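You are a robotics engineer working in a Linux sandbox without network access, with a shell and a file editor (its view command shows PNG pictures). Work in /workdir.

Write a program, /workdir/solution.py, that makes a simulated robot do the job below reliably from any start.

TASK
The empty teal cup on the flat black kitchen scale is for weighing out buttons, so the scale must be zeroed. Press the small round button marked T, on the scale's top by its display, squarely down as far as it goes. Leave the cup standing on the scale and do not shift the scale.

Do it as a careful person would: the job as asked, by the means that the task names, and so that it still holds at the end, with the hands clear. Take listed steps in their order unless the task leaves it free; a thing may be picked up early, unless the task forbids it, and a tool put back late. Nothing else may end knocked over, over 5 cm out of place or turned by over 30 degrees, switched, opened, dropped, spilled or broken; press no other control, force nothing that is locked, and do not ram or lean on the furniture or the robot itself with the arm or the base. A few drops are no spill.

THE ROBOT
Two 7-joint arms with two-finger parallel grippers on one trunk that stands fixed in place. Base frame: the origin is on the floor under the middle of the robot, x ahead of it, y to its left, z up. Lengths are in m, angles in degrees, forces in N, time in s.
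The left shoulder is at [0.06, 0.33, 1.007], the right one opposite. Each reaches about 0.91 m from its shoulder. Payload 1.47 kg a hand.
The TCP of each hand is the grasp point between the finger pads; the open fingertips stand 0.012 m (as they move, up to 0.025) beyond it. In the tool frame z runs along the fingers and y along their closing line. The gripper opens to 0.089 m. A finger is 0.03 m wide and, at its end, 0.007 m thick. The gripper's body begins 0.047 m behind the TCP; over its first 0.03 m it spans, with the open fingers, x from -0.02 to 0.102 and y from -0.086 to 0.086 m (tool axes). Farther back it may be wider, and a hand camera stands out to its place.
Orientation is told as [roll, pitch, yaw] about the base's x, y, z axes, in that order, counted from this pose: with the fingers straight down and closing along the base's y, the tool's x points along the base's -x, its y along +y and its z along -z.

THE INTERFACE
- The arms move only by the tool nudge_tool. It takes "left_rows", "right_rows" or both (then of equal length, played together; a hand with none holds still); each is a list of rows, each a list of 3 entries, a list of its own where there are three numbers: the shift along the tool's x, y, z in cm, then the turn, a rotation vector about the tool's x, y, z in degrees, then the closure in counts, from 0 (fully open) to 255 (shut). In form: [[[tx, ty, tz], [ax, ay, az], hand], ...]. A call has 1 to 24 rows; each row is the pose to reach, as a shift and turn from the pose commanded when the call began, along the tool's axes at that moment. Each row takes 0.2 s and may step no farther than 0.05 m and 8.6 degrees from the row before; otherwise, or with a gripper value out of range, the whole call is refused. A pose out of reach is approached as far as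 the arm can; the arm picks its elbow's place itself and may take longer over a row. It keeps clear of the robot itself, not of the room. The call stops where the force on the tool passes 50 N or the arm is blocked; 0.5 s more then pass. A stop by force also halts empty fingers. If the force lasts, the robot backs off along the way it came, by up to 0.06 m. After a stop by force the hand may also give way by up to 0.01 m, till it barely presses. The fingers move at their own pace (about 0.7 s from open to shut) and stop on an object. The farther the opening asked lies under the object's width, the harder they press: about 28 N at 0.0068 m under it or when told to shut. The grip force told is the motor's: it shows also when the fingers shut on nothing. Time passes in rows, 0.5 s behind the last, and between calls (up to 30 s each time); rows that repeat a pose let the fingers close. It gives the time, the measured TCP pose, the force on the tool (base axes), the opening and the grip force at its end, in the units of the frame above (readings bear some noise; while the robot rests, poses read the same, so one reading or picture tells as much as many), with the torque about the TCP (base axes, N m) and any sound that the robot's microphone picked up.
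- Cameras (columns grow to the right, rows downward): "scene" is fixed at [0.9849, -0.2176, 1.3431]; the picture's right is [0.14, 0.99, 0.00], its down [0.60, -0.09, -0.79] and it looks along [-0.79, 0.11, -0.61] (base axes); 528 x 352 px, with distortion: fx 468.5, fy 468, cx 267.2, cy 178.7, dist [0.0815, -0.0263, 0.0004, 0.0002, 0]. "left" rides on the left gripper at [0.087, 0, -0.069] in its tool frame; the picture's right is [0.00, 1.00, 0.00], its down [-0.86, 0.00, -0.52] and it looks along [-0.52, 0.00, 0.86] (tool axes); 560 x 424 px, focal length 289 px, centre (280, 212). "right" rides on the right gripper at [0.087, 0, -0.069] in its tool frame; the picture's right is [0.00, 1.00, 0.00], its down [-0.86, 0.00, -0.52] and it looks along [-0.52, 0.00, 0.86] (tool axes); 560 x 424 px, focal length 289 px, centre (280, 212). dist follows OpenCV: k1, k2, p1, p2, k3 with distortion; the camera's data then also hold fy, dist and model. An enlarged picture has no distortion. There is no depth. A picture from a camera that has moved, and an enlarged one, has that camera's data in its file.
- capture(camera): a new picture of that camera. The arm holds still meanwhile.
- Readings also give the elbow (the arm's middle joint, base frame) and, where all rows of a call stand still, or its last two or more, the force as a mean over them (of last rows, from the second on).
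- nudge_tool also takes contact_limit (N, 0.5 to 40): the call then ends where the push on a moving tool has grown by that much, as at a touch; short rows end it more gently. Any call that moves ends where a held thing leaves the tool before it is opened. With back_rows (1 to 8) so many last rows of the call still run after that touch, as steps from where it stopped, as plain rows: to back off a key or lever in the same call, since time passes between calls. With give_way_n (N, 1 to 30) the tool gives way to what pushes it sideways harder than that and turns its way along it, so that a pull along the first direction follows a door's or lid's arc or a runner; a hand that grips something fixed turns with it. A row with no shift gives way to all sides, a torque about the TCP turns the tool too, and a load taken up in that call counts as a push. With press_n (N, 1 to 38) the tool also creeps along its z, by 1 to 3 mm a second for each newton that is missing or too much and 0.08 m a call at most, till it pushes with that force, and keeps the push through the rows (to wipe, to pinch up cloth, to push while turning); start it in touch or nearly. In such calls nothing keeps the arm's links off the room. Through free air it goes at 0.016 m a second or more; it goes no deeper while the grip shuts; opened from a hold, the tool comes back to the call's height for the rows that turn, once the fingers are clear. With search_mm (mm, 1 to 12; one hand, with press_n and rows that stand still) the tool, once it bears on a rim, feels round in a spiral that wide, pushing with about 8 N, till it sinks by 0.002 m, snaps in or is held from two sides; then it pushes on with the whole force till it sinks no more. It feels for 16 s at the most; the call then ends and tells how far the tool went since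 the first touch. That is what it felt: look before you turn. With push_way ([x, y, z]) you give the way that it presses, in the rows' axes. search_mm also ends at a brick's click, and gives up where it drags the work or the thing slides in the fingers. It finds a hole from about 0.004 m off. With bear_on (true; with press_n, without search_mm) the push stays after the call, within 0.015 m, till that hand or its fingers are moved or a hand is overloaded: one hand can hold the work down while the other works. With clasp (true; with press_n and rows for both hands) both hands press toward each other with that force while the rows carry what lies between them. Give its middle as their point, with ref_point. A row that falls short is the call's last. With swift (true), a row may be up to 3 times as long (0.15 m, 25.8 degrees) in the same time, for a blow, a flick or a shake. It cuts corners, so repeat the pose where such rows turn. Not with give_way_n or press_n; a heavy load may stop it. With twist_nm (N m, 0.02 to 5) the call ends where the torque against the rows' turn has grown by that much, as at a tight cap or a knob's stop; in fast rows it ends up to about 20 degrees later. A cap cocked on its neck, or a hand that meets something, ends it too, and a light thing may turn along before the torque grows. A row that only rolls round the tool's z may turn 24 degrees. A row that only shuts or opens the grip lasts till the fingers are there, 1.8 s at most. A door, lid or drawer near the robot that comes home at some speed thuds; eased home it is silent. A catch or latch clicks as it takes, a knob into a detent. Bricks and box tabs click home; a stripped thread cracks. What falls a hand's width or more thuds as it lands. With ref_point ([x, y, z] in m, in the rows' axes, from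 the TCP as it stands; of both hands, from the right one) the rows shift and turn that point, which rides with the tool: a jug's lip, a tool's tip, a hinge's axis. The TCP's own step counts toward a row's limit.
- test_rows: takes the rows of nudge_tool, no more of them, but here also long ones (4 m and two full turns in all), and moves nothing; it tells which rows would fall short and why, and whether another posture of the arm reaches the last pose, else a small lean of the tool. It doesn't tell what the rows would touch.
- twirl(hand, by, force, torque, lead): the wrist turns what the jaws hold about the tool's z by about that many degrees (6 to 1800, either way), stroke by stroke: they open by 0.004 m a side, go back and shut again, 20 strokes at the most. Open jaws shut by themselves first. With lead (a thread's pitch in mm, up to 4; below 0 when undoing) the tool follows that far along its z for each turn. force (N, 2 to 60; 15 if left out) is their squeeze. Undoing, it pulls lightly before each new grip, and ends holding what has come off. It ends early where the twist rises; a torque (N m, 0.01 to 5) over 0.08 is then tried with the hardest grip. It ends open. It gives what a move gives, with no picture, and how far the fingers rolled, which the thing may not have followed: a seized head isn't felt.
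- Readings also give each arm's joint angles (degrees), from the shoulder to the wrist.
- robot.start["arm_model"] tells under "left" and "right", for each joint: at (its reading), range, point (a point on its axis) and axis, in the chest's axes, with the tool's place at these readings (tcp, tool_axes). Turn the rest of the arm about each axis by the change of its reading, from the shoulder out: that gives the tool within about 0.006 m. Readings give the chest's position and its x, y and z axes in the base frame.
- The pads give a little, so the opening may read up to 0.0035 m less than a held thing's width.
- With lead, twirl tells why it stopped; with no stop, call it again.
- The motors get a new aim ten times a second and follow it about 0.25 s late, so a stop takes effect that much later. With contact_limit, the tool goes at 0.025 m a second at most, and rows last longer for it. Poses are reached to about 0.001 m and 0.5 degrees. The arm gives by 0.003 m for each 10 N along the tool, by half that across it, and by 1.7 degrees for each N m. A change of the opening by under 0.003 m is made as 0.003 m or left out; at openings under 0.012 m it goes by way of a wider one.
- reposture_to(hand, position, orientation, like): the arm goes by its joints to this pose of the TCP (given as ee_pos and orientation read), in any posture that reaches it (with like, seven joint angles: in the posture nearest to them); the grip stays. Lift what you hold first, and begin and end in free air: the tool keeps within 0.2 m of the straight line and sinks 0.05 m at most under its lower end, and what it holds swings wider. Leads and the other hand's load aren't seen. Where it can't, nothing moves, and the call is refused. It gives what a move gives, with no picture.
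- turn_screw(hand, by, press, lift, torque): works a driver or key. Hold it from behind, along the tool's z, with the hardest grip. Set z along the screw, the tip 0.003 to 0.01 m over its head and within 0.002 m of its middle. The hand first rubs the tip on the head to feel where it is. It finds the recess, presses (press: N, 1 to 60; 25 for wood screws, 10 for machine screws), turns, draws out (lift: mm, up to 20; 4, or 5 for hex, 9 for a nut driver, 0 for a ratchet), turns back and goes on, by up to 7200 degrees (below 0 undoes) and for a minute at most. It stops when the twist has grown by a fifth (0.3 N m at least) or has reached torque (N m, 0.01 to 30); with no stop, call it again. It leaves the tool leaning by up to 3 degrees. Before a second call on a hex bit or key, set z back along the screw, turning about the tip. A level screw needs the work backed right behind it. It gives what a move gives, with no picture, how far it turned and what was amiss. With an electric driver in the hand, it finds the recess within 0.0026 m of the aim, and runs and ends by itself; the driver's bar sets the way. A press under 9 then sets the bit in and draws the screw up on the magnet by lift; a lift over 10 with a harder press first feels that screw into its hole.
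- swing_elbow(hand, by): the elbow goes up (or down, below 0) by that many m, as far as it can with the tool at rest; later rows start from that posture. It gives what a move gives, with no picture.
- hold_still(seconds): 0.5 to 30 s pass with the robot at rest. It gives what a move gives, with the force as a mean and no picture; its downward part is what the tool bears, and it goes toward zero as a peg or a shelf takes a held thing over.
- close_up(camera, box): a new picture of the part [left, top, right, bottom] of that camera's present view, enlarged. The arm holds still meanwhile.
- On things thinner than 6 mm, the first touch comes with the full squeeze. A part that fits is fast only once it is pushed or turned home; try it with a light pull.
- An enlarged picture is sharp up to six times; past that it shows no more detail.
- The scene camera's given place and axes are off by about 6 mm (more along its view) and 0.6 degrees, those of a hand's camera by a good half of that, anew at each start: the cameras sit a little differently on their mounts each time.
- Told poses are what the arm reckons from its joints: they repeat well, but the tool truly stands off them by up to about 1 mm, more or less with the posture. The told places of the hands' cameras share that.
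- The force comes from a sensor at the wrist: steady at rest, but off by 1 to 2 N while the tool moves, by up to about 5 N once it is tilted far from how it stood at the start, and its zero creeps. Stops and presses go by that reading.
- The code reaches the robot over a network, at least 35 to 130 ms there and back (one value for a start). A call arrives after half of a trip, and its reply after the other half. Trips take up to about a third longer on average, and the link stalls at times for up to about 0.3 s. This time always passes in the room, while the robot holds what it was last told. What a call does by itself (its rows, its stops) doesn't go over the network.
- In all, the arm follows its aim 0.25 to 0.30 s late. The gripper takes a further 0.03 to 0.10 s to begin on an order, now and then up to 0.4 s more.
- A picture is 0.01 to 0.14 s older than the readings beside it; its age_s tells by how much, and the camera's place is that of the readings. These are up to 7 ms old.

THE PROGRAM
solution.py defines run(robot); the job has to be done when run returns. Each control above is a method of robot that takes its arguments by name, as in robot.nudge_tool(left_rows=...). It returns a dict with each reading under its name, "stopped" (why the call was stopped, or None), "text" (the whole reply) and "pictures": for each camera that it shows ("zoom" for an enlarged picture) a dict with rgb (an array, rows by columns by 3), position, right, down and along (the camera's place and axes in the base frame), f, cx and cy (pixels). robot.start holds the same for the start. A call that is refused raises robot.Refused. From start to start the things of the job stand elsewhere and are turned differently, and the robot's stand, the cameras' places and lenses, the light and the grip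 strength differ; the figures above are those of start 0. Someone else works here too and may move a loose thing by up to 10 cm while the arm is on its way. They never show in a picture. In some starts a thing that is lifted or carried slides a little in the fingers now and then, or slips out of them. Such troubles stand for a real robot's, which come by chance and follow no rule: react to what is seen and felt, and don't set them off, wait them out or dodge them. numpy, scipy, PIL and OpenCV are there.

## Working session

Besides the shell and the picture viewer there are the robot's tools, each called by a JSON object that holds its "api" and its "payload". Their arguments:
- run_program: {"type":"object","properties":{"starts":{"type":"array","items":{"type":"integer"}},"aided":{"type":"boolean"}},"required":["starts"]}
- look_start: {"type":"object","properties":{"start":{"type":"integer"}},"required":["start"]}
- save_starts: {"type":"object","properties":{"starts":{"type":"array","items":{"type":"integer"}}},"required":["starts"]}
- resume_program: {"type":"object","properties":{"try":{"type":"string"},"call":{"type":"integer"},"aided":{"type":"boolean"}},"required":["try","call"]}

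Start 0 reads:
t: 0.0
left_ee_pos: [0.4514, 0.1004, 1.0492]
left_orientation: [0.0, 0.0, 0.0]
left_force: [0.0, 0.0, 0.0]
left_moment: [0.0, 0.0, 0.0]
left_grip_width: 0.0887
left_gripper_force: 0.1
left_joint angles: [29.5, -5.0, 0.9, 108.9, 0.1, 76.1, -149.7]
left_elbow: [0.083, 0.3161, 1.3029]
right_ee_pos: [0.5183, -0.3622, 1.0077]
right_orientation: [-0.2, 0.1, 0.0]
right_force: [0.0, 0.0, 0.0]
right_moment: [0.0, 0.0, 0.0]
right_grip_width: 0.0887
right_gripper_force: 0.1
right_joint angles: [-93.8, -26.8, 77.4, 112.6, 26.8, 75.3, 154.8]
right_elbow: [0.1191, -0.2118, 1.274]
chest position: [0.0001, -0.0001, 1.0069]
chest axes: [[1.0, 0.0, 0.0], [0.0, 1.0, 0.0], [0.0, 0.0, 1.0]]
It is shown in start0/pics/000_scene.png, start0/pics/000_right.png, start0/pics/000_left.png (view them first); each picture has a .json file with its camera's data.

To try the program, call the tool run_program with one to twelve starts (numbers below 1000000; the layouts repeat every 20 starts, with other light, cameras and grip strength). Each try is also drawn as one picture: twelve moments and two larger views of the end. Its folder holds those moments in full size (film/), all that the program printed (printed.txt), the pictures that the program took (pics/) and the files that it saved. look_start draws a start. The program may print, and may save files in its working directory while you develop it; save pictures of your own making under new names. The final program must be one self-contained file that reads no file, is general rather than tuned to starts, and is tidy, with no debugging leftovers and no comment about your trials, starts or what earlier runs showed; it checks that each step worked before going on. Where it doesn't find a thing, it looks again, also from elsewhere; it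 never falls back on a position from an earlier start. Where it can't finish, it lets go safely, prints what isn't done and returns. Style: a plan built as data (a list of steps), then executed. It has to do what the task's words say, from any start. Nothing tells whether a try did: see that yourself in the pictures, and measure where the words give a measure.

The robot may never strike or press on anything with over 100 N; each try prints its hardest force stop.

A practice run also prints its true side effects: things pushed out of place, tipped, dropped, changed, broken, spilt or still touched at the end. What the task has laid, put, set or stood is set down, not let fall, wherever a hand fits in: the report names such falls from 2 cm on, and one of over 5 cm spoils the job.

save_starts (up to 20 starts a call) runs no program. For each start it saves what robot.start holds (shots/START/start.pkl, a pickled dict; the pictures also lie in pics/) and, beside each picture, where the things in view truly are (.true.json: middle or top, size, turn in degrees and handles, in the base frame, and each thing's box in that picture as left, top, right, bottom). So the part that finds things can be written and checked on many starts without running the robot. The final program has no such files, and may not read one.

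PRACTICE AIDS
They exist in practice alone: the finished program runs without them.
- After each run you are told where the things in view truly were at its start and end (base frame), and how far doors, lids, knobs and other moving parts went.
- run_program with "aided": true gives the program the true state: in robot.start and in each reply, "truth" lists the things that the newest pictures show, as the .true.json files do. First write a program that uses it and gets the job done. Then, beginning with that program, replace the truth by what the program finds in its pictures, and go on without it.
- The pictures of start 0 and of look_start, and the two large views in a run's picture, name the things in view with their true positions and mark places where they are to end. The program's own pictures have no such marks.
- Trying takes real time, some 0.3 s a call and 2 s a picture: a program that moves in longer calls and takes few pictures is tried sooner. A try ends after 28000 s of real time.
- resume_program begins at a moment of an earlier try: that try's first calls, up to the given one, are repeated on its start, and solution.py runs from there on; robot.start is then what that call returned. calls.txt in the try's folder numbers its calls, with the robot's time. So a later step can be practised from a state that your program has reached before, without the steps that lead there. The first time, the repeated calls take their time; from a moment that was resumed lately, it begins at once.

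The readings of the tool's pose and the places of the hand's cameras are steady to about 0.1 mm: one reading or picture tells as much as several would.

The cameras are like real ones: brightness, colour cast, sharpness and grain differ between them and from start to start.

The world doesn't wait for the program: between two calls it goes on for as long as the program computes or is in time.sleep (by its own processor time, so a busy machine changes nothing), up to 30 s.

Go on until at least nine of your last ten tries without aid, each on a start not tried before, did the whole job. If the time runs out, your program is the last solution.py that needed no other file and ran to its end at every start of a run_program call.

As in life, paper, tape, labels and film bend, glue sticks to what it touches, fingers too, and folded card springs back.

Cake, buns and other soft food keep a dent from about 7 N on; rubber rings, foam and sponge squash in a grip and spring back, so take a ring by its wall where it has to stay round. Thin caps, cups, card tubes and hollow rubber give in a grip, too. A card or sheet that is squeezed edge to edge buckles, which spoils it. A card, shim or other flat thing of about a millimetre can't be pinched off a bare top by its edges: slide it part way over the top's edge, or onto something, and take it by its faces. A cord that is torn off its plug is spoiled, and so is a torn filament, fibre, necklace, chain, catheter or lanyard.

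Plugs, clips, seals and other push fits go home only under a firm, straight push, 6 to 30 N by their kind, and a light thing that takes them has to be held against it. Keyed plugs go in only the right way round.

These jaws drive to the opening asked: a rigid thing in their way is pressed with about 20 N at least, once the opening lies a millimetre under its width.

```bash
cd /workdir; ls -laR . | head -50; cat start0/pics/*.json
```

```text
.:
total 16
drwxr-xr-x  4 agent agent 4096 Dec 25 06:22 .
drwxr-xr-x 22 root  root  4096 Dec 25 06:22 ..
drwxr-xr-x  2 agent agent 4096 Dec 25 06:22 pics
drwxr-xr-x  3 agent agent 4096 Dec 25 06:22 start0

./pics:
total 8
drwxr-xr-x 2 agent agent 4096 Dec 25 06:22 .
drwxr-xr-x 4 agent agent 4096 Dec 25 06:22 ..

./start0:
total 12
drwxr-xr-x 3 agent agent 4096 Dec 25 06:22 .
drwxr-xr-x 4 agent agent 4096 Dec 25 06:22 ..
drwxr-xr-x 2 agent agent 4096 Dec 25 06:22 pics

./start0/pics:
total 856
drwxr-xr-x 2 agent agent   4096 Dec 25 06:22 .
drwxr-xr-x 3 agent agent   4096 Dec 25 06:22 ..
-rw-r--r-- 1 agent agent    195 Jan  1  1970 000_left.json
-rw-r--r-- 1 agent agent 339709 Jan  1  1970 000_left.png
-rw-r--r-- 1 agent agent    197 Jan  1  1970 000_right.json
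-rw-r--r-- 1 agent agent 258512 Jan  1  1970 000_right.png
-rw-r--r-- 1 agent agent    276 Jan  1  1970 000_scene.json
-rw-r--r-- 1 agent agent 251401 Jan  1  1970 000_scene.png
{"position": [0.3651, 0.1011, 1.1187], "right": [0.0004, 1.0, 0.0017], "down": [0.8567, -0.0012, 0.5159], "along": [0.5159, 0.0013, -0.8567], "f": 288.8, "cx": 280.0, "cy": 212.0, "age_s": 0.017}{"position": [0.4315, -0.3615, 1.0774], "right": [0.0006, 1.0, -0.0026], "down": [0.8568, 0.0008, 0.5156], "along": [0.5156, -0.0025, -0.8568], "f": 288.8, "cx": 280.0, "cy": 212.0, "age_s": 0.027}{"position": [0.9849, -0.2176, 1.3431], "right": [0.1427, 0.9898, 0.0], "down": [0.6018, -0.0867, -0.7939], "along": [-0.7858, 0.1133, -0.6081], "f": 468.5, "cx": 267.2, "cy": 178.7, "fy": 468.0, "dist": [0.0815, -0.0263, 0.0004, 0.0002, 0], "model": "radial", "age_s": 0.066}
```

View /workdir/start0/pics/000_scene.png

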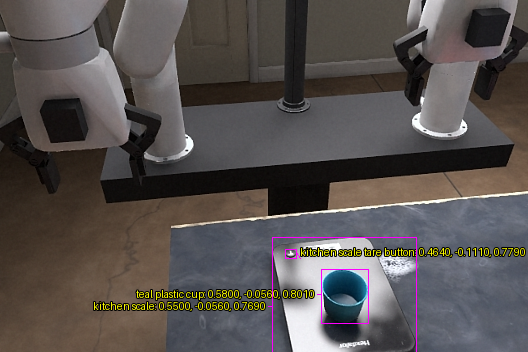

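View /workdir/start0/pics/000_right.png

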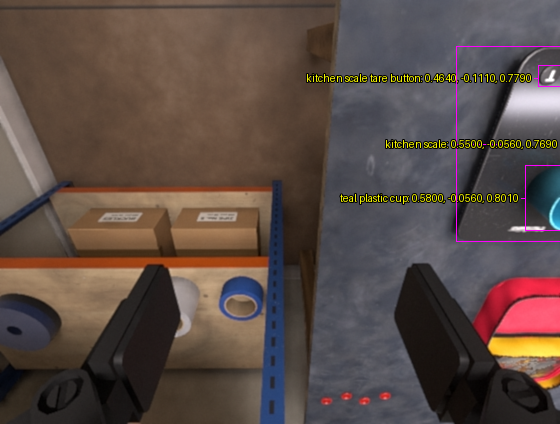

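View /workdir/start0/pics/000_left.png

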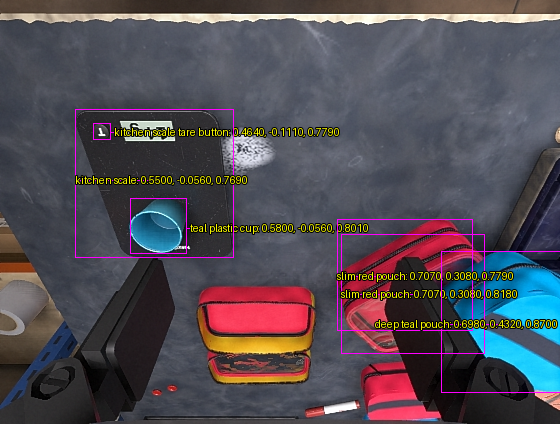

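{"api": "save_starts", "payload": {"starts": [0,1,2,3,4,5,6,7,8,9,10,11,12,13,14,15,16,17,18,19]}}

```text
shots/0: start.pkl, pics/000_scene.true.json, pics/000_right.true.json, pics/000_left.true.json
shots/1: start.pkl, pics/000_scene.true.json, pics/000_right.true.json, pics/000_left.true.json
shots/2: start.pkl, pics/000_scene.true.json, pics/000_right.true.json, pics/000_left.true.json
shots/3: start.pkl, pics/000_scene.true.json, pics/000_right.true.json, pics/000_left.true.json
shots/4: start.pkl, pics/000_scene.true.json, pics/000_right.true.json, pics/000_left.true.json
shots/5: start.pkl, pics/000_scene.true.json, pics/000_right.true.json, pics/000_left.true.json
shots/6: start.pkl, pics/000_scene.true.json, pics/000_right.true.json, pics/000_left.true.json
shots/7: start.pkl, pics/000_scene.true.json, pics/000_right.true.json, pics/000_left.true.json
shots/8: start.pkl, pics/000_scene.true.json, pics/000_right.true.json, pics/000_left.true.json
shots/9: start.pkl, pics/000_scene.true.json, pics/000_right.true.json, pics/000_left.true.json
shots/10: start.pkl, pics/000_scene.true.json, pics/000_right.true.json, pics/000_left.true.json
shots/11: start.pkl, pics/000_scene.true.json, pics/000_right.true.json, pics/000_left.true.json
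shots/12: start.pkl, pics/000_scene.true.json, pics/000_right.true.json, pics/000_left.true.json
shots/13: start.pkl, pics/000_scene.true.json, pics/000_right.true.json, pics/000_left.true.json
shots/14: start.pkl, pics/000_scene.true.json, pics/000_right.true.json, pics/000_left.true.json
shots/15: start.pkl, pics/000_scene.true.json, pics/000_right.true.json, pics/000_left.true.json
shots/16: start.pkl, pics/000_scene.true.json, pics/000_right.true.json, pics/000_left.true.json
shots/17: start.pkl, pics/000_scene.true.json, pics/000_right.true.json, pics/000_left.true.json
shots/18: start.pkl, pics/000_scene.true.json, pics/000_right.true.json, pics/000_left.true.json
shots/19: start.pkl, pics/000_scene.true.json, pics/000_right.true.json, pics/000_left.true.json
```

```bash
cd /workdir; ls shots/0 shots/0/pics; cat shots/0/pics/*.true.json; nproc; python3 -c "
import pickle,sys,cv2,scipy,numpy
print(sys.version,cv2.__version__,scipy.__version__,numpy.__version__)
s=pickle.load(open('shots/0/start.pkl','rb'))
for k,v in s.items():
    if k=='pictures':
        for c,p in v.items(): print(c,{a:(b if a!='rgb' else b.shape) for a,b in p.items()})
    else: print(k,':',v)
"
```

```text
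shots/0:
pics
start.pkl

shots/0/pics:
000_left.json
000_left.png
000_left.true.json
000_right.json
000_right.png
000_right.true.json
000_scene.json
000_scene.png
000_scene.true.json
{"time_s": 0.0, "things": [{"name": "kitchen scale tare button", "centre": [0.464, -0.111, 0.779], "handles": [[0.464, -0.111, 0.78]], "moves": "slides", "axis": [0.0, 0.0, -1.0], "now": -0.0, "shut_open": [0.0, 0.002], "box": [93, 123, 110, 139]}, {"name": "teal plastic cup", "centre": [0.58, -0.056, 0.801], "size": [0.064, 0.062, 0.046], "yaw": -90.0, "tilt": 0, "foot_top_z": [0.778, 0.824], "box": [130, 198, 186, 253]}, {"name": "kitchen scale", "centre": [0.55, -0.056, 0.769], "size": [0.17, 0.22, 0.018], "yaw": -90.0, "tilt": 0, "foot_top_z": [0.76, 0.778], "box": [75, 109, 233, 257]}, {"name": "slim red pouch", "centre": [0.707, 0.308, 0.818], "corners": [[0.812, 0.275, 0.822], [0.691, 0.419, 0.822], [0.601, 0.343, 0.811], [0.721, 0.198, 0.811]], "top_z": 0.837, "box": [341, 234, 484, 353]}, {"name": "slim red pouch", "centre": [0.707, 0.308, 0.779], "corners": [[0.814, 0.296, 0.761], [0.691, 0.42, 0.785], [0.6, 0.343, 0.773], [0.721, 0.2, 0.773]], "top_z": 0.798, "box": [337, 219, 472, 330]}, {"name": "deep teal pouch", "centre": [0.698, 0.432, 0.87], "corners": [[0.806, 0.49, 0.867], [0.687, 0.55, 0.858], [0.595, 0.373, 0.893], [0.704, 0.316, 0.872]], "top_z": 0.92, "box": [441, 251, 560, 392]}]}{"time_s": 0.0, "things": [{"name": "kitchen scale tare button", "centre": [0.464, -0.111, 0.779], "handles": [[0.464, -0.111, 0.78]], "moves": "slides", "axis": [0.0, 0.0, -1.0], "now": -0.0, "shut_open": [0.0, 0.002], "box": [538, 65, 560, 86]}, {"name": "teal plastic cup", "centre": [0.58, -0.056, 0.801], "size": [0.064, 0.062, 0.046], "yaw": -90.0, "tilt": 0, "foot_top_z": [0.778, 0.824],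 "box": [525, 165, 560, 230]}, {"name": "kitchen scale", "centre": [0.55, -0.056, 0.769], "size": [0.17, 0.22, 0.018], "yaw": -90.0, "tilt": 0, "foot_top_z": [0.76, 0.778], "box": [456, 46, 560, 241]}, {"name": "slim red pouch", "centre": [0.707, 0.308, 0.818], "corners": [[0.812, 0.275, 0.822], [0.691, 0.419, 0.822], [0.601, 0.343, 0.811], [0.721, 0.198, 0.811]], "top_z": 0.837}, {"name": "slim red pouch", "centre": [0.707, 0.308, 0.779], "corners": [[0.814, 0.296, 0.761], [0.691, 0.42, 0.785], [0.6, 0.343, 0.773], [0.721, 0.2, 0.773]], "top_z": 0.798}, {"name": "deep teal pouch", "centre": [0.698, 0.432, 0.87], "corners": [[0.806, 0.49, 0.867], [0.687, 0.55, 0.858], [0.595, 0.373, 0.893], [0.704, 0.316, 0.872]], "top_z": 0.92}]}{"time_s": 0.0, "things": [{"name": "kitchen scale tare button", "centre": [0.464, -0.111, 0.779], "handles": [[0.464, -0.111, 0.78]], "moves": "slides", "axis": [0.0, 0.0, -1.0], "now": -0.0, "shut_open": [0.0, 0.002], "box": [285, 249, 296, 258]}, {"name": "teal plastic cup", "centre": [0.58, -0.056, 0.801], "size": [0.064, 0.062, 0.046], "yaw": -90.0, "tilt": 0, "foot_top_z": [0.778, 0.824], "box": [321, 269, 368, 323]}, {"name": "kitchen scale", "centre": [0.55, -0.056, 0.769], "size": [0.17, 0.22, 0.018], "yaw": -90.0, "tilt": 0, "foot_top_z": [0.76, 0.778], "box": [272, 237, 416, 359]}, {"name": "slim red pouch", "centre": [0.707, 0.308, 0.818], "corners": [[0.812, 0.275, 0.822], [0.691, 0.419, 0.822], [0.601, 0.343, 0.811], [0.721, 0.198, 0.811]], "top_z": 0.837}, {"name": "slim red pouch", "centre": [0.707, 0.308, 0.779], "corners": [[0.814, 0.296, 0.761], [0.691, 0.42, 0.785], [0.6, 0.343, 0.773], [0.721, 0.2, 0.773]], "top_z": 0.798}, {"name": "deep teal pouch", "centre": [0.698, 0.432, 0.87], "corners": [[0.806, 0.49, 0.867], [0.687,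 0.55, 0.858], [0.595, 0.373, 0.893], [0.704, 0.316, 0.872]], "top_z": 0.92}]}2
3.13.15 (main, Aug  5 2026, 12:25:43) [GCC 15.3.0] 4.12.0 1.16.1 2.3.5
stopped : None
text : t: 0.0
left_ee_pos: [0.4514, 0.1004, 1.0492]
left_orientation: [0.0, 0.0, 0.0]
left_force: [0.0, 0.0, 0.0]
left_moment: [0.0, 0.0, 0.0]
left_grip_width: 0.0887
left_gripper_force: 0.1
left_joint angles: [29.5, -5.0, 0.9, 108.9, 0.1, 76.1, -149.7]
left_elbow: [0.083, 0.3161, 1.3029]
right_ee_pos: [0.5183, -0.3622, 1.0077]
right_orientation: [-0.2, 0.1, 0.0]
right_force: [0.0, 0.0, 0.0]
right_moment: [0.0, 0.0, 0.0]
right_grip_width: 0.0887
right_gripper_force: 0.1
right_joint angles: [-93.8, -26.8, 77.4, 112.6, 26.8, 75.3, 154.8]
right_elbow: [0.1191, -0.2118, 1.274]
chest position: [0.0001, -0.0001, 1.0069]
chest axes: [[1.0, 0.0, 0.0], [0.0, 1.0, 0.0], [0.0, 0.0, 1.0]]
t : 0.0
left_ee_pos : [0.4514, 0.1004, 1.0492]
left_orientation : [0.0, 0.0, 0.0]
left_force : [0.0, 0.0, 0.0]
left_moment : [0.0, 0.0, 0.0]
left_grip_width : 0.0887
left_gripper_force : 0.1
left_joint angles : [29.5, -5.0, 0.9, 108.9, 0.1, 76.1, -149.7]
left_elbow : [0.083, 0.3161, 1.3029]
right_ee_pos : [0.5183, -0.3622, 1.0077]
right_orientation : [-0.2, 0.1, 0.0]
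right_force : [0.0, 0.0, 0.0]
right_moment : [0.0, 0.0, 0.0]
right_grip_width : 0.0887
right_gripper_force : 0.1
right_joint angles : [-93.8, -26.8, 77.4, 112.6, 26.8, 75.3, 154.8]
right_elbow : [0.1191, -0.2118, 1.274]
chest position : [0.0001, -0.0001, 1.0069]
chest axes : [[1.0, 0.0, 0.0], [0.0, 1.0, 0.0], [0.0, 0.0, 1.0]]
scene {'position': array([ 0.9849, -0.2176,  1.3431]), 'right': array([0.1427, 0.9898, 0.    ]), 'down': array([ 0.6018, -0.0867, -0.7939]), 'along': array([-0.7858,  0.1133, -0.6081]), 'f': 468.5, 'cx': 267.2, 'cy': 178.7, 'fy': 468.0, 'dist': array([ 0.0815, -0.0263,  0.0004,  0.0002,  0.    ]), 'model': 'radial', 'age_s': 0.066, 'rgb': (352, 528, 3)}
right {'position': array([ 0.4315, -0.3615,  1.0774]), 'right': array([ 6.0e-04,  1.0e+00, -2.6e-03]), 'down': array([8.568e-01, 8.000e-04, 5.156e-01]), 'along': array([ 0.5156, -0.0025, -0.8568]), 'f': 288.8, 'cx': 280.0, 'cy': 212.0, 'age_s': 0.027, 'rgb': (424, 560, 3)}
left {'position': array([0.3651, 0.1011, 1.1187]), 'right': array([4.0e-04, 1.0e+00, 1.7e-03]), 'down': array([ 0.8567, -0.0012,  0.5159]), 'along': array([ 0.5159,  0.0013, -0.8567]), 'f': 288.8, 'cx': 280.0, 'cy': 212.0, 'age_s': 0.017, 'rgb': (424, 560, 3)}
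arm_model : {'left': {'at': [29.46, -4.96, 0.86, 108.9, 0.1, 76.09, -149.71], 'range': [[-175.0, 175.0], [-116.0, 118.0], [-175.0, 175.0], [-3.0, 181.0], [-175.0, 175.0], [-95.0, 178.0], [-175.0, 175.0]], 'point': [[0.06, 0.33, 0.0], [0.06, 0.33, 0.0], [0.0379, 0.3425, 0.2919], [0.0831, 0.3161, 0.2964], [0.3861, 0.1388, 0.2891], [0.3861, 0.1388, 0.2891], [0.4517, 0.1005, 0.1921]], 'axis': [[0.0, 0.0, -1.0], [0.4919, 0.8707, 0.0], [0.0753, -0.0426, -0.9963], [0.5048, 0.8632, 0.0013], [-0.838, 0.4897, 0.2409], [0.5044, 0.8634, -0.0005], [0.0008, 0.0001, 1.0]], 'slides': [False, False, False, False, False, False, False], 'tcp': [0.4516, 0.1005, 0.0423], 'tool_axes': [[-1.0, 0.0001, 0.0008], [0.0001, 1.0, -0.0001], [-0.0008, -0.0001, -1.0]]}, 'right': {'at': [-93.83, -26.79, 77.36, 112.6, 26.79, 75.35, 154.83], 'range': [[-175.0, 175.0], [-116.0, 118.0], [-175.0, 175.0], [-3.0, 181.0], [-175.0, 175.0], [-95.0, 178.0], [-175.0, 175.0]], 'point': [[0.06, -0.33, 0.0], [0.06, -0.33, 0.0], [0.0688, -0.1982, 0.2615], [0.1192, -0.2119, 0.2667], [0.4498, -0.3288, 0.2472], [0.4498, -0.3288, 0.2472], [0.5185, -0.3616, 0.1503]], 'axis': [[0.0, 0.0, 1.0], [0.9978, -0.0667, 0.0], [0.0301, 0.4498, 0.8926], [0.2764, 0.8545, -0.4399], [0.8753, -0.4128, -0.252], [0.4256, 0.9049, -0.0042], [-0.0009, -0.0042, -1.0]], 'slides': [False, False, False, False, False, False, False], 'tcp': [0.5183, -0.3622, 0.0005], 'tool_axes': [[-1.0, 0.0004, 0.0009], [0.0004, 1.0, -0.0042], [-0.0009, -0.0042, -1.0]]}}
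```

```bash
cd /workdir; cat > sheet.py <<'E'
import pickle,numpy as np,cv2,json,sys
def sheet(starts,out):
    rows=[]
    for i in starts:
        s=pickle.load(open(f'shots/{i}/start.pkl','rb'))
        ims=[]
        for c in ('scene','left','right'):
            im=np.zeros((424,560,3),np.uint8); r=s['pictures'][c]['rgb']; im[:r.shape[0],:r.shape[1]]=r
            cv2.putText(im,f'{i} {c}',(5,415),0,0.6,(255,255,0),2)
            ims.append(im)
        rows.append(np.hstack(ims))
    cv2.imwrite(out,np.vstack(rows)[:,:,::-1])
for k in range(5): sheet(range(4*k,4*k+4),f'sheet{k}.png')
for i in range(20):
    s=pickle.load(open(f'shots/{i}/start.pkl','rb'))
    T={}
    for c in ('scene','left','right'):
        d=json.load(open(f'shots/{i}/pics/000_{c}.true.json'))
        print(i,c,d if i==1 and c=='scene' else '',end=';')
    print(s['left_ee_pos'],s['right_ee_pos'],s['pictures']['scene']['position'])
E
python3 sheet.py
```

```text
0 scene ;0 left ;0 right ;[0.4514, 0.1004, 1.0492] [0.5183, -0.3622, 1.0077] [ 0.9849 -0.2176  1.3431]
1 scene {'time_s': 0.0, 'things': [{'name': 'kitchen scale tare button', 'centre': [0.372, -0.055, 0.779], 'handles': [[0.372, -0.055, 0.78]], 'moves': 'slides', 'axis': [0.0, 0.0, -1.0], 'now': -0.0, 'shut_open': [0.0, 0.002], 'box': [250, 259, 262, 268]}, {'name': 'teal plastic cup', 'centre': [0.488, 0.0, 0.801], 'size': [0.064, 0.062, 0.046], 'yaw': -90.0, 'tilt': 0, 'foot_top_z': [0.778, 0.824], 'box': [306, 263, 353, 316]}, {'name': 'kitchen scale', 'centre': [0.458, 0.0, 0.769], 'size': [0.17, 0.22, 0.018], 'yaw': -90.0, 'tilt': 0, 'foot_top_z': [0.76, 0.778], 'box': [236, 230, 407, 359]}, {'name': 'slim red pouch', 'centre': [0.707, 0.257, 0.818], 'corners': [[0.812, 0.225, 0.822], [0.691, 0.369, 0.822], [0.601, 0.293, 0.811],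 [0.721, 0.148, 0.811]], 'top_z': 0.837, 'box': [534, 275, 539, 317]}, {'name': 'wooden toggle', 'centre': [0.471, 0.407, 0.762], 'size': [0.028, 0.019, 0.004], 'yaw': -152.0, 'tilt': 0, 'foot_top_z': [0.76, 0.764], 'box': [502, 215, 517, 223]}, {'name': 'slim red pouch', 'centre': [0.707, 0.257, 0.779], 'corners': [[0.814, 0.246, 0.761], [0.691, 0.37, 0.785], [0.6, 0.293, 0.773], [0.721, 0.15, 0.773]], 'top_z': 0.798, 'box': [527, 279, 540, 362]}, {'name': 'deep teal pouch', 'centre': [0.698, 0.382, 0.87], 'corners': [[0.806, 0.439, 0.867], [0.687, 0.5, 0.858], [0.595, 0.323, 0.893], [0.704, 0.266, 0.872]], 'top_z': 0.92}, {'name': 'tape roll on its spool', 'centre': [0.574, 0.469, 0.842], 'size': [0.069, 0.069, 0.045], 'yaw': 96.0, 'tilt': 90, 'foot_top_z': [0.807, 0.876]}, {'name': 'tape dispenser', 'centre': [0.58, 0.442, 0.805], 'size': [0.108, 0.182, 0.091], 'yaw': -90.0, 'tilt': 0, 'foot_top_z': [0.76, 0.851], 'box': [515, 194, 538, 244]}]};1 left ;1 right ;[0.4353, 0.1573, 0.9931] [0.4312, -0.2378, 1.0304] [ 0.8449 -0.2933  1.3032]
2 scene ;2 left ;2 right ;[0.4526, 0.0955, 1.0412] [0.5724, -0.3189, 0.9834] [ 1.0005 -0.2582  1.2853]
3 scene ;3 left ;3 right ;[0.4219, 0.1924, 1.0454] [0.4276, -0.1772, 1.0109] [ 1.1896 -0.2219  1.5579]
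4 scene ;4 left ;4 right ;[0.3848, 0.0719, 1.0542] [0.4574, -0.4482, 0.9905] [-0.0277 -0.5413  1.3584]
5 scene ;5 left ;5 right ;[0.4367, 0.1538, 1.0327] [0.3988, -0.2345, 1.0448] [ 0.7331 -0.2715  1.455 ]
6 scene ;6 left ;6 right ;[0.4414, 0.1379, 1.0565] [0.4187, -0.1976, 1.0428] [ 0.8166 -0.4767  1.281 ]
7 scene ;7 left ;7 right ;[0.4583, 0.065, 0.9964] [0.4509, -0.3122, 1.0397] [ 0.7097 -0.4777  1.3945]
8 scene ;8 left ;8 right ;[0.4624, 0.019, 1.0712] [0.4763, -0.4218, 1.0639] [ 1.032  -0.1082  1.2703]
9 scene ;9 left ;9 right ;[0.4593, 0.0571, 0.9638] [0.3763, -0.2689, 1.0678] [0.711  0.3805 1.2777]
10 scene ;10 left ;10 right ;[0.4609, 0.046, 0.9904] [0.428, -0.3197, 1.062] [-0.0025 -0.4758  1.2734]
11 scene ;11 left ;11 right ;[0.4539, 0.0906, 1.0003] [0.5245, -0.248, 0.9634] [ 0.7824 -0.0051  1.4812]
12 scene ;12 left ;12 right ;[0.3898, 0.0264, 1.0712] [0.4114, -0.4012, 1.04] [ 0.7079 -0.6251  1.3952]
13 scene ;13 left ;13 right ;[0.3843, 0.0745, 1.0543] [0.4851, -0.3157, 0.9656] [ 0.7623 -0.1222  1.4756]
14 scene ;14 left ;14 right ;[0.3895, 0.0382, 1.0669] [0.4654, -0.3825, 0.962] [ 1.0176 -0.0767  1.3577]
15 scene ;15 left ;15 right ;[0.4981, 0.0049, 1.0509] [0.4016, -0.4992, 1.0508] [ 0.8546 -0.0654  1.4939]
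16 scene ;16 left ;16 right ;[0.4624, 0.022, 0.9848] [0.4128, -0.3654, 1.0467] [ 0.8442 -0.123   1.413 ]
17 scene ;17 left ;17 right ;[0.3905, 0.0307, 1.0706] [0.4379, -0.3747, 1.06] [ 0.7751 -0.574   1.4148]
18 scene ;18 left ;18 right ;[0.4349, 0.2437, 1.0654] [0.4281, -0.1753, 1.0394] [0.9816 0.2133 1.357 ]
19 scene ;19 left ;19 right ;[0.4582, 0.0672, 0.9902] [0.4249, -0.2725, 1.0592] [1.2411e+00 1.3000e-03 1.5202e+00]
```

View /workdir/sheet0.png

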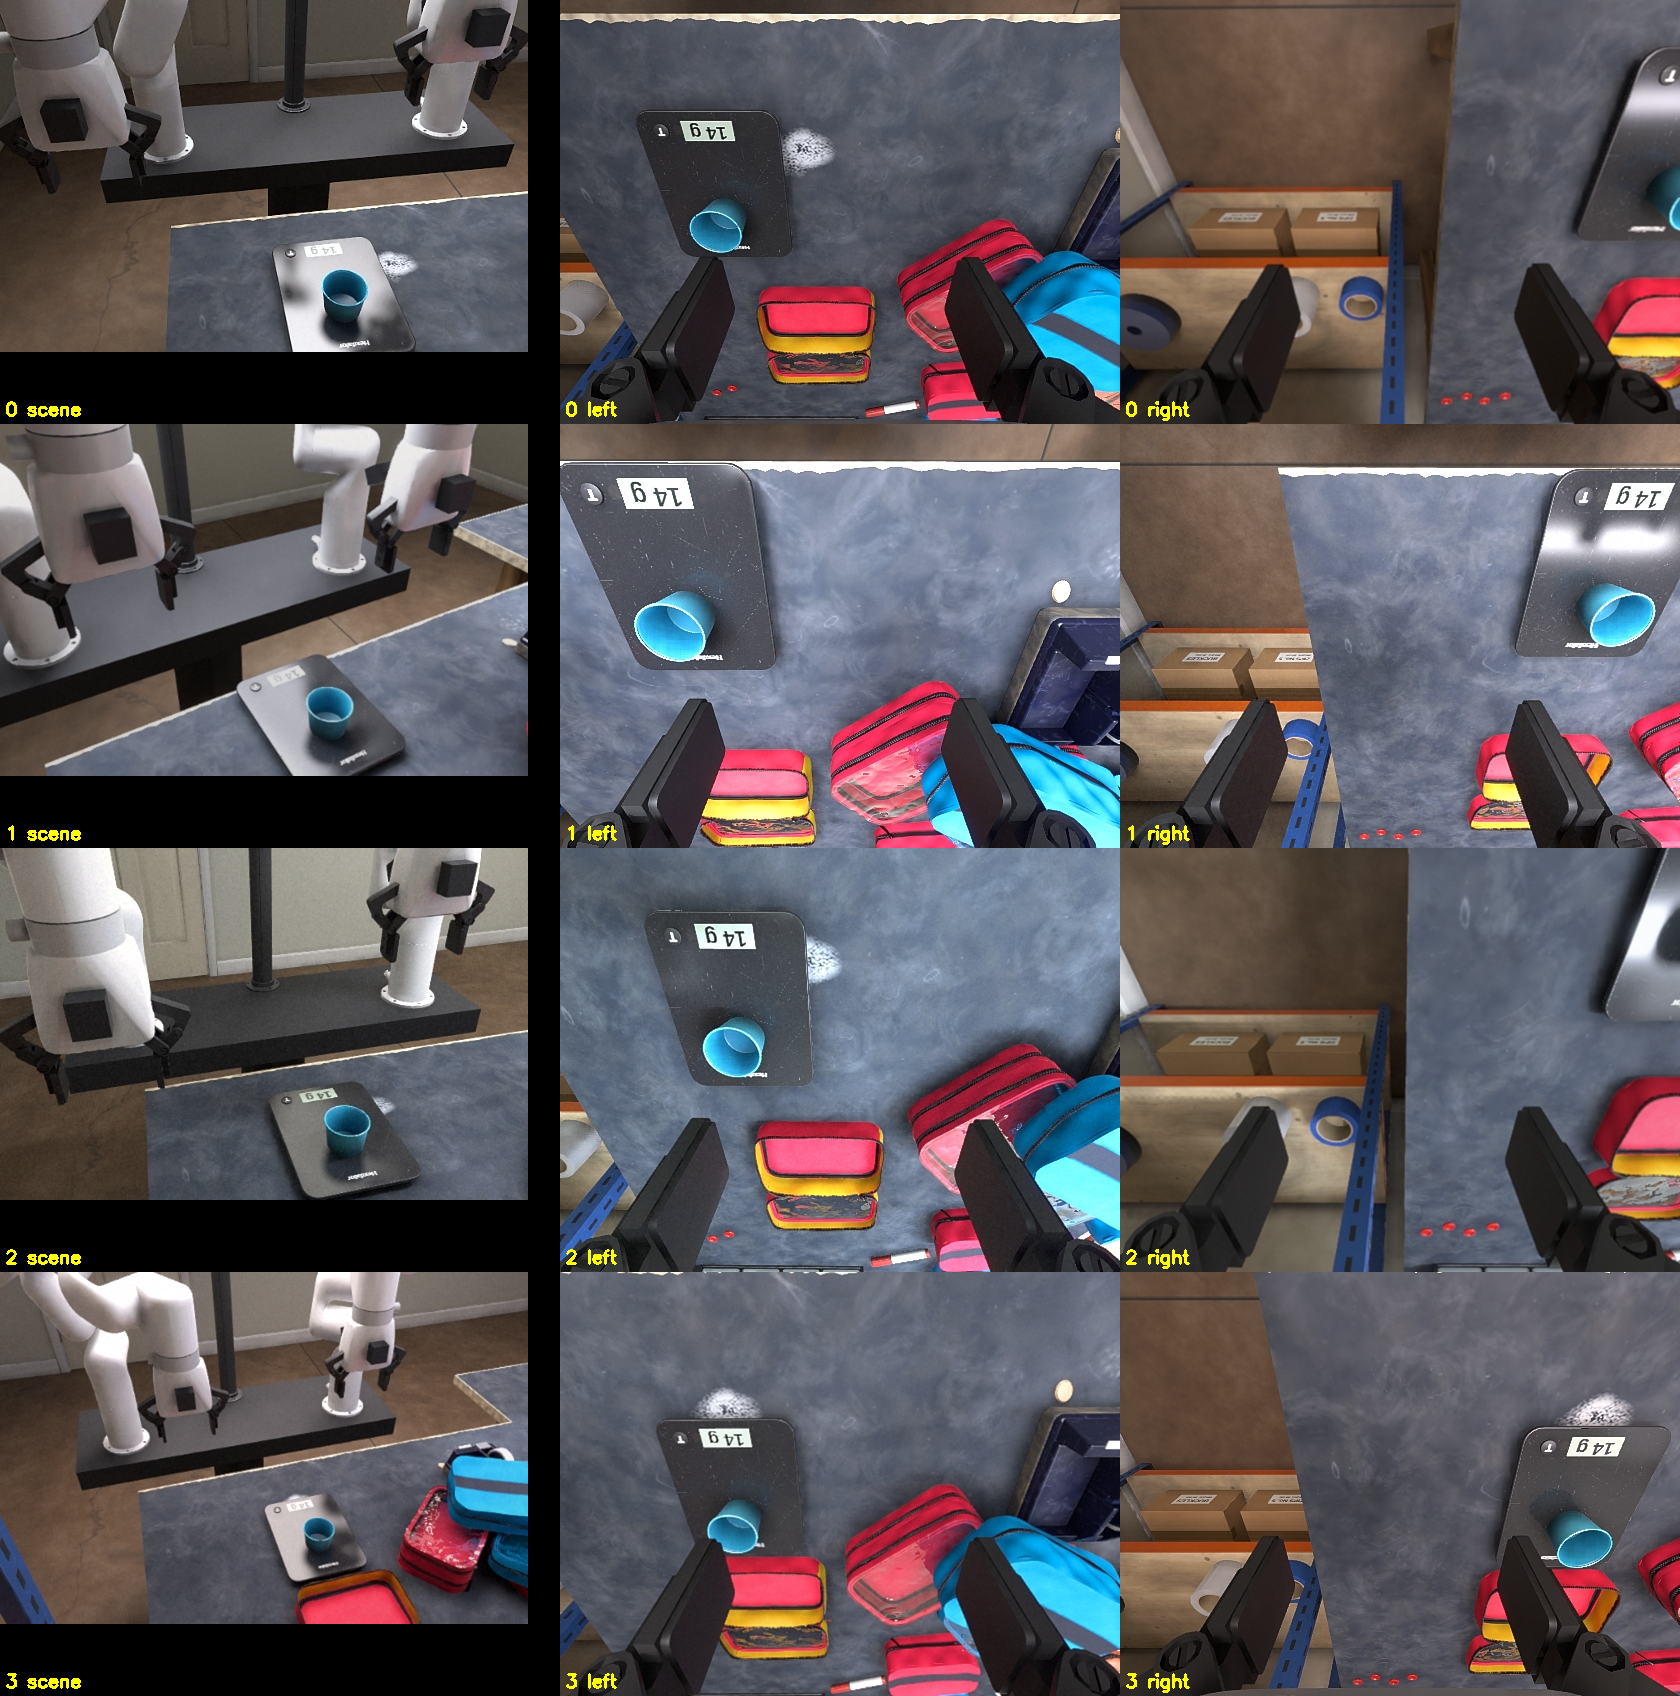

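View /workdir/sheet1.png

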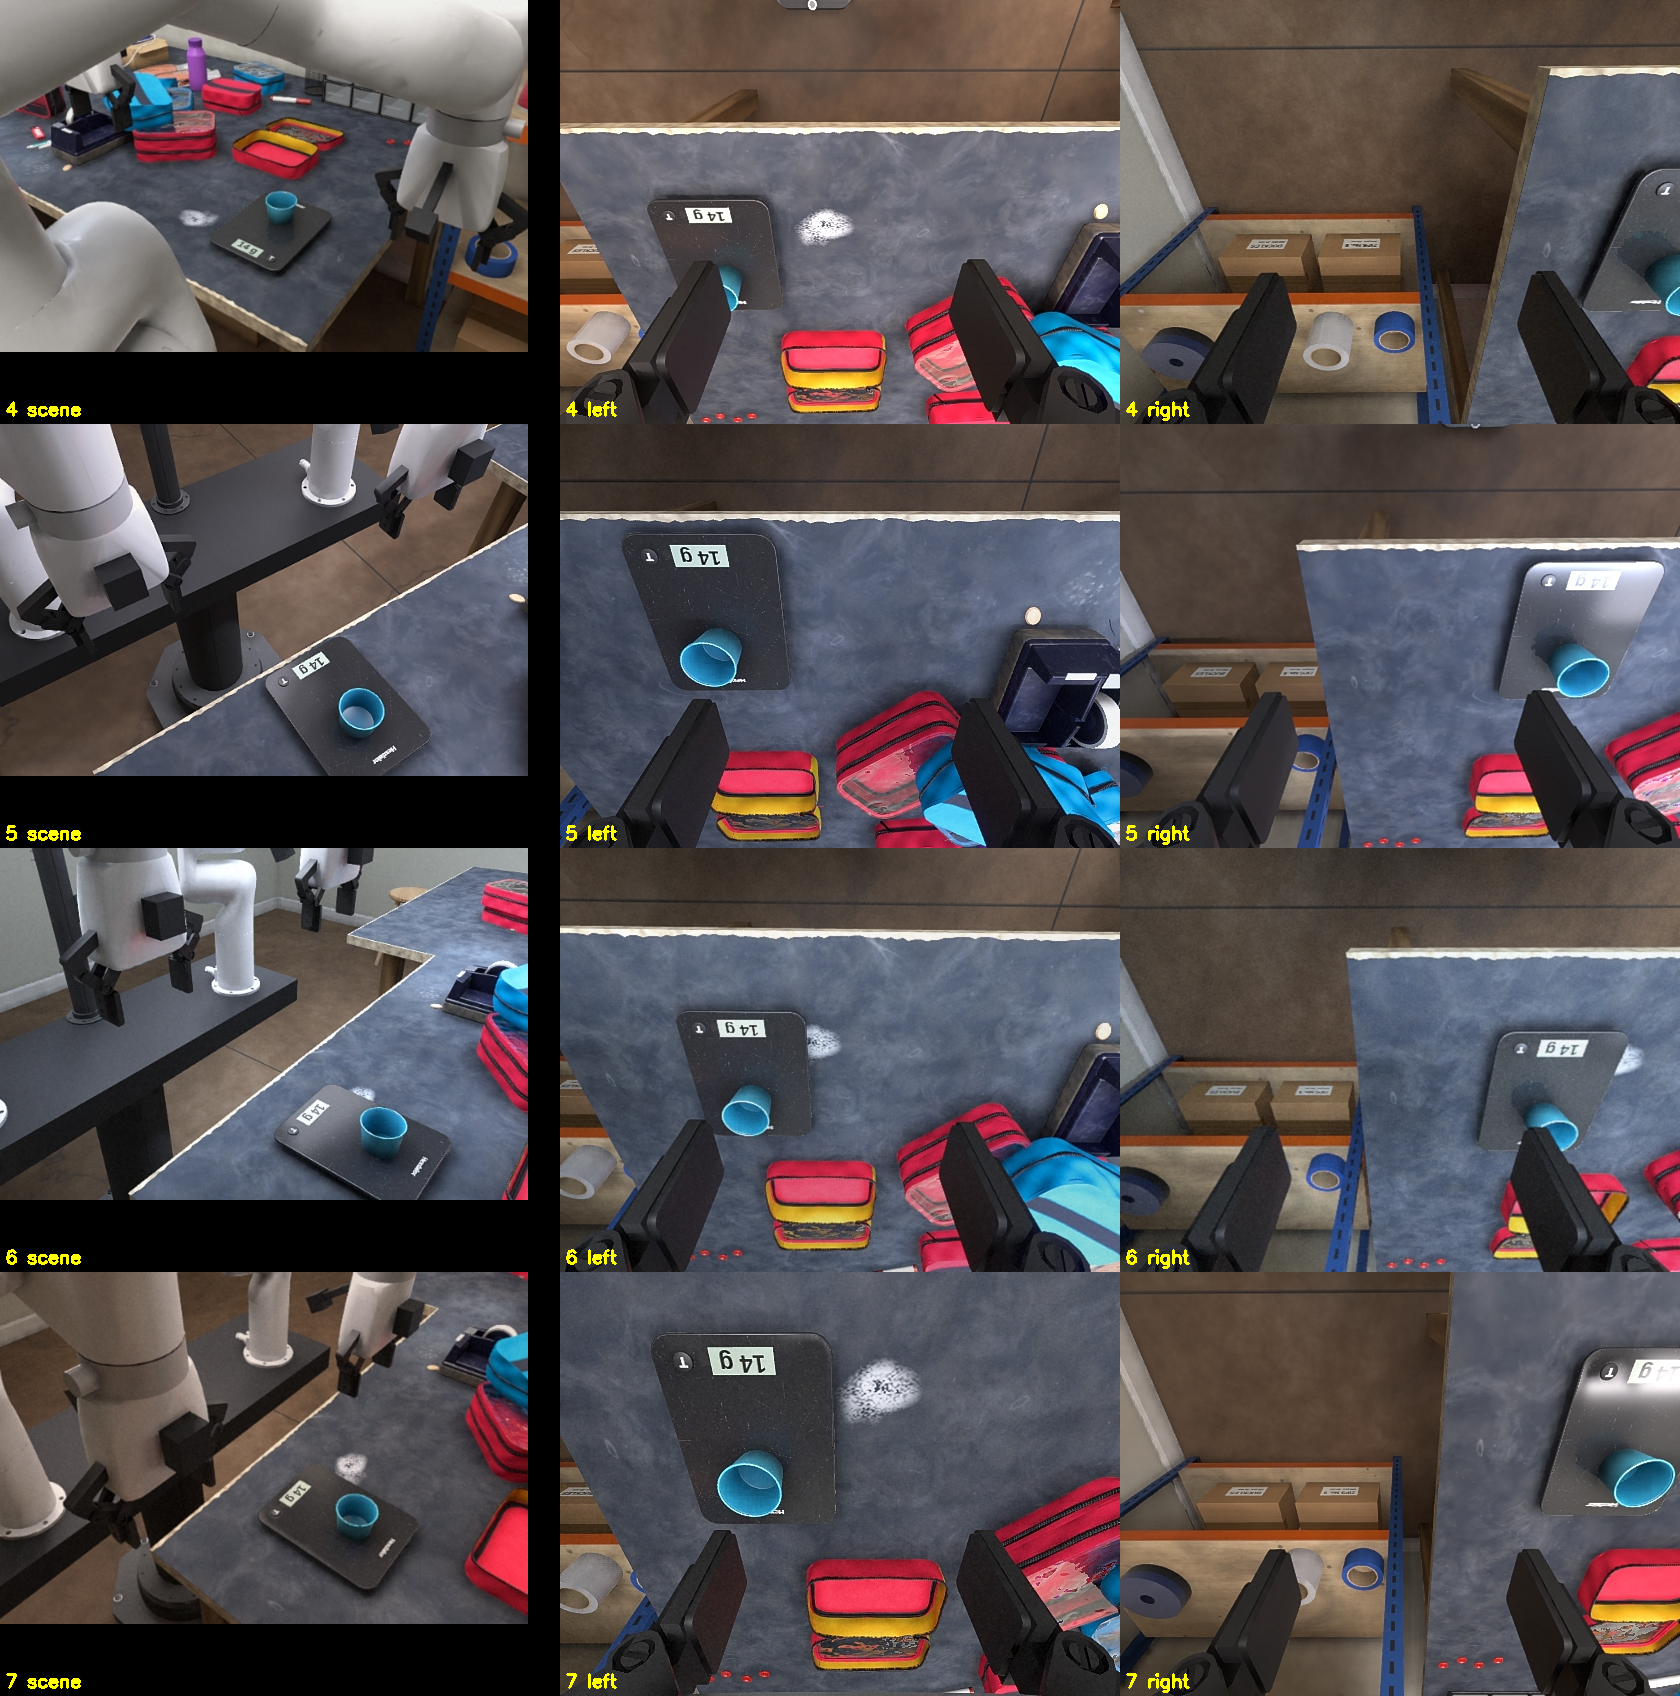

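```bash
cd /workdir; python3 - <<'E'
import json
for i in range(20):
    T={}
    for c in ('scene','left','right'):
        d=json.load(open(f'shots/{i}/pics/000_{c}.true.json'))
        for t in d['things']:
            T.setdefault(t['name'],{}).update({k:v for k,v in t.items() if k!='box'})
            if 'box' in t: T[t['name']].setdefault('seen',[]).append(c[0])
    b=T['kitchen scale tare button'];s=T['kitchen scale'];c=T['teal plastic cup']
    print(i,'B',b['centre'],b.get('seen'),b['shut_open'],'S',s['centre'],s['size'],s['yaw'],'C',c['centre'],c['size'],[n for n in T if n not in('kitchen scale tare button','kitchen scale','teal plastic cup')])
E
```

```text
0 B [0.464, -0.111, 0.779] ['s', 'l', 'r'] [0.0, 0.002] S [0.55, -0.056, 0.769] [0.17, 0.22, 0.018] -90.0 C [0.58, -0.056, 0.801] [0.064, 0.062, 0.046] ['slim red pouch', 'deep teal pouch']
1 B [0.372, -0.055, 0.779] ['s', 'l', 'r'] [0.0, 0.002] S [0.458, 0.0, 0.769] [0.17, 0.22, 0.018] -90.0 C [0.488, 0.0, 0.801] [0.064, 0.062, 0.046] ['slim red pouch', 'wooden toggle', 'deep teal pouch', 'tape roll on its spool', 'tape dispenser']
2 B [0.414, -0.083, 0.779] ['s', 'l'] [0.0, 0.002] S [0.5, -0.028, 0.769] [0.17, 0.22, 0.018] -90.0 C [0.53, -0.028, 0.801] [0.064, 0.062, 0.046] ['slim red pouch', 'deep teal pouch']
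3 B [0.471, -0.005, 0.779] ['s', 'l', 'r'] [0.0, 0.002] S [0.557, 0.05, 0.769] [0.17, 0.22, 0.018] -90.0 C [0.587, 0.05, 0.801] [0.064, 0.062, 0.046] ['slim red pouch', 'deep teal pouch', 'wooden toggle', 'tape roll on its spool', 'tape dispenser']
4 B [0.514, -0.165, 0.779] ['s', 'l', 'r'] [0.0, 0.002] S [0.6, -0.11, 0.769] [0.17, 0.22, 0.018] -90.0 C [0.63, -0.11, 0.801] [0.064, 0.062, 0.046] []
5 B [0.438, -0.055, 0.779] ['s', 'l', 'r'] [0.0, 0.002] S [0.524, 0.0, 0.769] [0.17, 0.22, 0.018] -90.0 C [0.554, 0.0, 0.801] [0.064, 0.062, 0.046] ['wooden toggle', 'slim red pouch', 'tape roll on its spool', 'deep teal pouch', 'tape dispenser']
6 B [0.514, -0.042, 0.779] ['s', 'l', 'r'] [0.0, 0.002] S [0.6, 0.013, 0.769] [0.17, 0.22, 0.018] -90.0 C [0.63, 0.013, 0.801] [0.064, 0.062, 0.046] []
7 B [0.414, -0.087, 0.779] ['s', 'l', 'r'] [0.0, 0.002] S [0.5, -0.032, 0.769] [0.17, 0.22, 0.018] -90.0 C [0.53, -0.032, 0.801] [0.064, 0.062, 0.046] ['slim red pouch', 'yellow-lined red pouch']
8 B [0.464, -0.135, 0.779] ['s', 'l', 'r'] [0.0, 0.002] S [0.55, -0.08, 0.769] [0.17, 0.22, 0.018] -90.0 C [0.58, -0.08, 0.801] [0.064, 0.062, 0.046] []
9 B [0.464, -0.144, 0.779] ['s', 'l', 'r'] [0.0, 0.002] S [0.55, -0.089, 0.769] [0.17, 0.22, 0.018] -90.0 C [0.58, -0.089, 0.801] [0.064, 0.062, 0.046] ['slim red pouch']
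10 B [0.514, -0.15, 0.779] ['s', 'l', 'r'] [0.0, 0.002] S [0.6, -0.095, 0.769] [0.17, 0.22, 0.018] -90.0 C [0.63, -0.095, 0.801] [0.064, 0.062, 0.046] ['slim red pouch', 'wooden toggle']
11 B [0.453, -0.055, 0.779] ['s', 'l', 'r'] [0.0, 0.002] S [0.539, 0.0, 0.769] [0.17, 0.22, 0.018] -90.0 C [0.569, 0.0, 0.801] [0.064, 0.062, 0.046] ['slim red pouch', 'wooden toggle', 'deep teal pouch', 'tape dispenser']
12 B [0.464, -0.154, 0.779] ['s', 'l', 'r'] [0.0, 0.002] S [0.55, -0.099, 0.769] [0.17, 0.22, 0.018] -90.0 C [0.58, -0.099, 0.801] [0.064, 0.062, 0.046] []
13 B [0.359, -0.055, 0.779] ['s', 'l'] [0.0, 0.002] S [0.445, 0.0, 0.769] [0.17, 0.22, 0.018] -90.0 C [0.475, 0.0, 0.801] [0.064, 0.062, 0.046] ['slim red pouch']
14 B [0.514, -0.107, 0.779] ['s', 'l', 'r'] [0.0, 0.002] S [0.6, -0.052, 0.769] [0.17, 0.22, 0.018] -90.0 C [0.63, -0.052, 0.801] [0.064, 0.062, 0.046] []
15 B [0.464, -0.211, 0.779] ['s', 'l', 'r'] [0.0, 0.002] S [0.55, -0.156, 0.769] [0.17, 0.22, 0.018] -90.0 C [0.58, -0.156, 0.801] [0.064, 0.062, 0.046] ['slim red pouch']
16 B [0.414, -0.154, 0.779] ['s', 'l', 'r'] [0.0, 0.002] S [0.5, -0.099, 0.769] [0.17, 0.22, 0.018] -90.0 C [0.53, -0.099, 0.801] [0.064, 0.062, 0.046] ['slim red pouch', 'yellow-lined red pouch']
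17 B [0.514, -0.12, 0.779] ['s', 'l', 'r'] [0.0, 0.002] S [0.6, -0.065, 0.769] [0.17, 0.22, 0.018] -90.0 C [0.63, -0.065, 0.801] [0.064, 0.062, 0.046] []
18 B [0.514, 0.028, 0.779] ['s', 'l', 'r'] [0.0, 0.002] S [0.6, 0.083, 0.769] [0.17, 0.22, 0.018] -90.0 C [0.63, 0.083, 0.801] [0.064, 0.062, 0.046] ['wooden toggle', 'tape roll on its spool', 'slim red pouch', 'deep teal pouch', 'tape dispenser']
19 B [0.464, -0.087, 0.779] ['s', 'l', 'r'] [0.0, 0.002] S [0.55, -0.032, 0.769] [0.17, 0.22, 0.018] -90.0 C [0.58, -0.032, 0.801] [0.064, 0.062, 0.046] ['slim red pouch']
```

```bash
cd /workdir; cat > solution.py <<'E'
import numpy as np, pickle
from scipy.spatial.transform import Rotation as Rot
R0=np.diag([-1.,1,-1])
def pose(r,h):
    return np.array(r[h+'_ee_pos']), Rot.from_euler('xyz',r[h+'_orientation'],degrees=True).as_matrix()@R0
def run(robot):
    st={'r':robot.start}
    h='right'
    def go(p,yaw=0,grip=255,step=0.04,**kw):
        p0,Ra=pose(st['r'],h)
        Rb=Rot.from_euler('z',yaw,degrees=True).as_matrix()@R0
        d=Ra.T@(np.array(p)-p0); w=Rot.from_matrix(Ra.T@Rb).as_rotvec(degrees=True)
        n=int(max(1,np.ceil(np.linalg.norm(d)/step),np.ceil(np.linalg.norm(w)/8)))
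        rows=[[list(d*100*k/n),list(w*k/n),grip] for k in range(1,n+1)]
        st['r']=robot.nudge_tool(**{h+'_rows':rows},**kw)
        r=st['r']; print(r['t'],r[h+'_ee_pos'],r[h+'_orientation'],r[h+'_force'],r[h+'_moment'],r['stopped'],list(r.get('pictures',{})))
        return r
    b=np.array([t for t in robot.start['truth'] if 'button' in t['name']][0]['handles'][0])
    r=go(b+[0,0,0.18]); print(r['text'])
    robot.close_up(camera=h,box=[200,100,400,250])
    go(b+[0,0,0.10])
    go(b+[0,0,0.06])
    go(b+[0,0,0.04])
    r=robot.close_up(camera=h,box=[180,180,380,330]); print(r['text'])
    r=go(b+[0,0,0.0],contact_limit=1.5,step=0.002); print(r['text'])
    print([t for t in r['truth'] if 'button' in t['name']])
    for k in range(12):
        r=robot.nudge_tool(**{h+'_rows':[[[0,0,0.05],[0,0,0],255]]*3}); st['r']=r
        print(r['t'],r[h+'_ee_pos'],r[h+'_orientation'],r[h+'_force'],r[h+'_moment'],r['stopped'],[t['now'] for t in r['truth'] if 'button' in t['name']],r['text'].split('\n')[-1])
        if abs(r[h+'_force'][2])>15: break
    r=robot.close_up(camera=h,box=[180,180,380,330])
    go(b+[0,0,0.06])
    go(b+[0,0,0.15])
E
```

```text
(no output)
```

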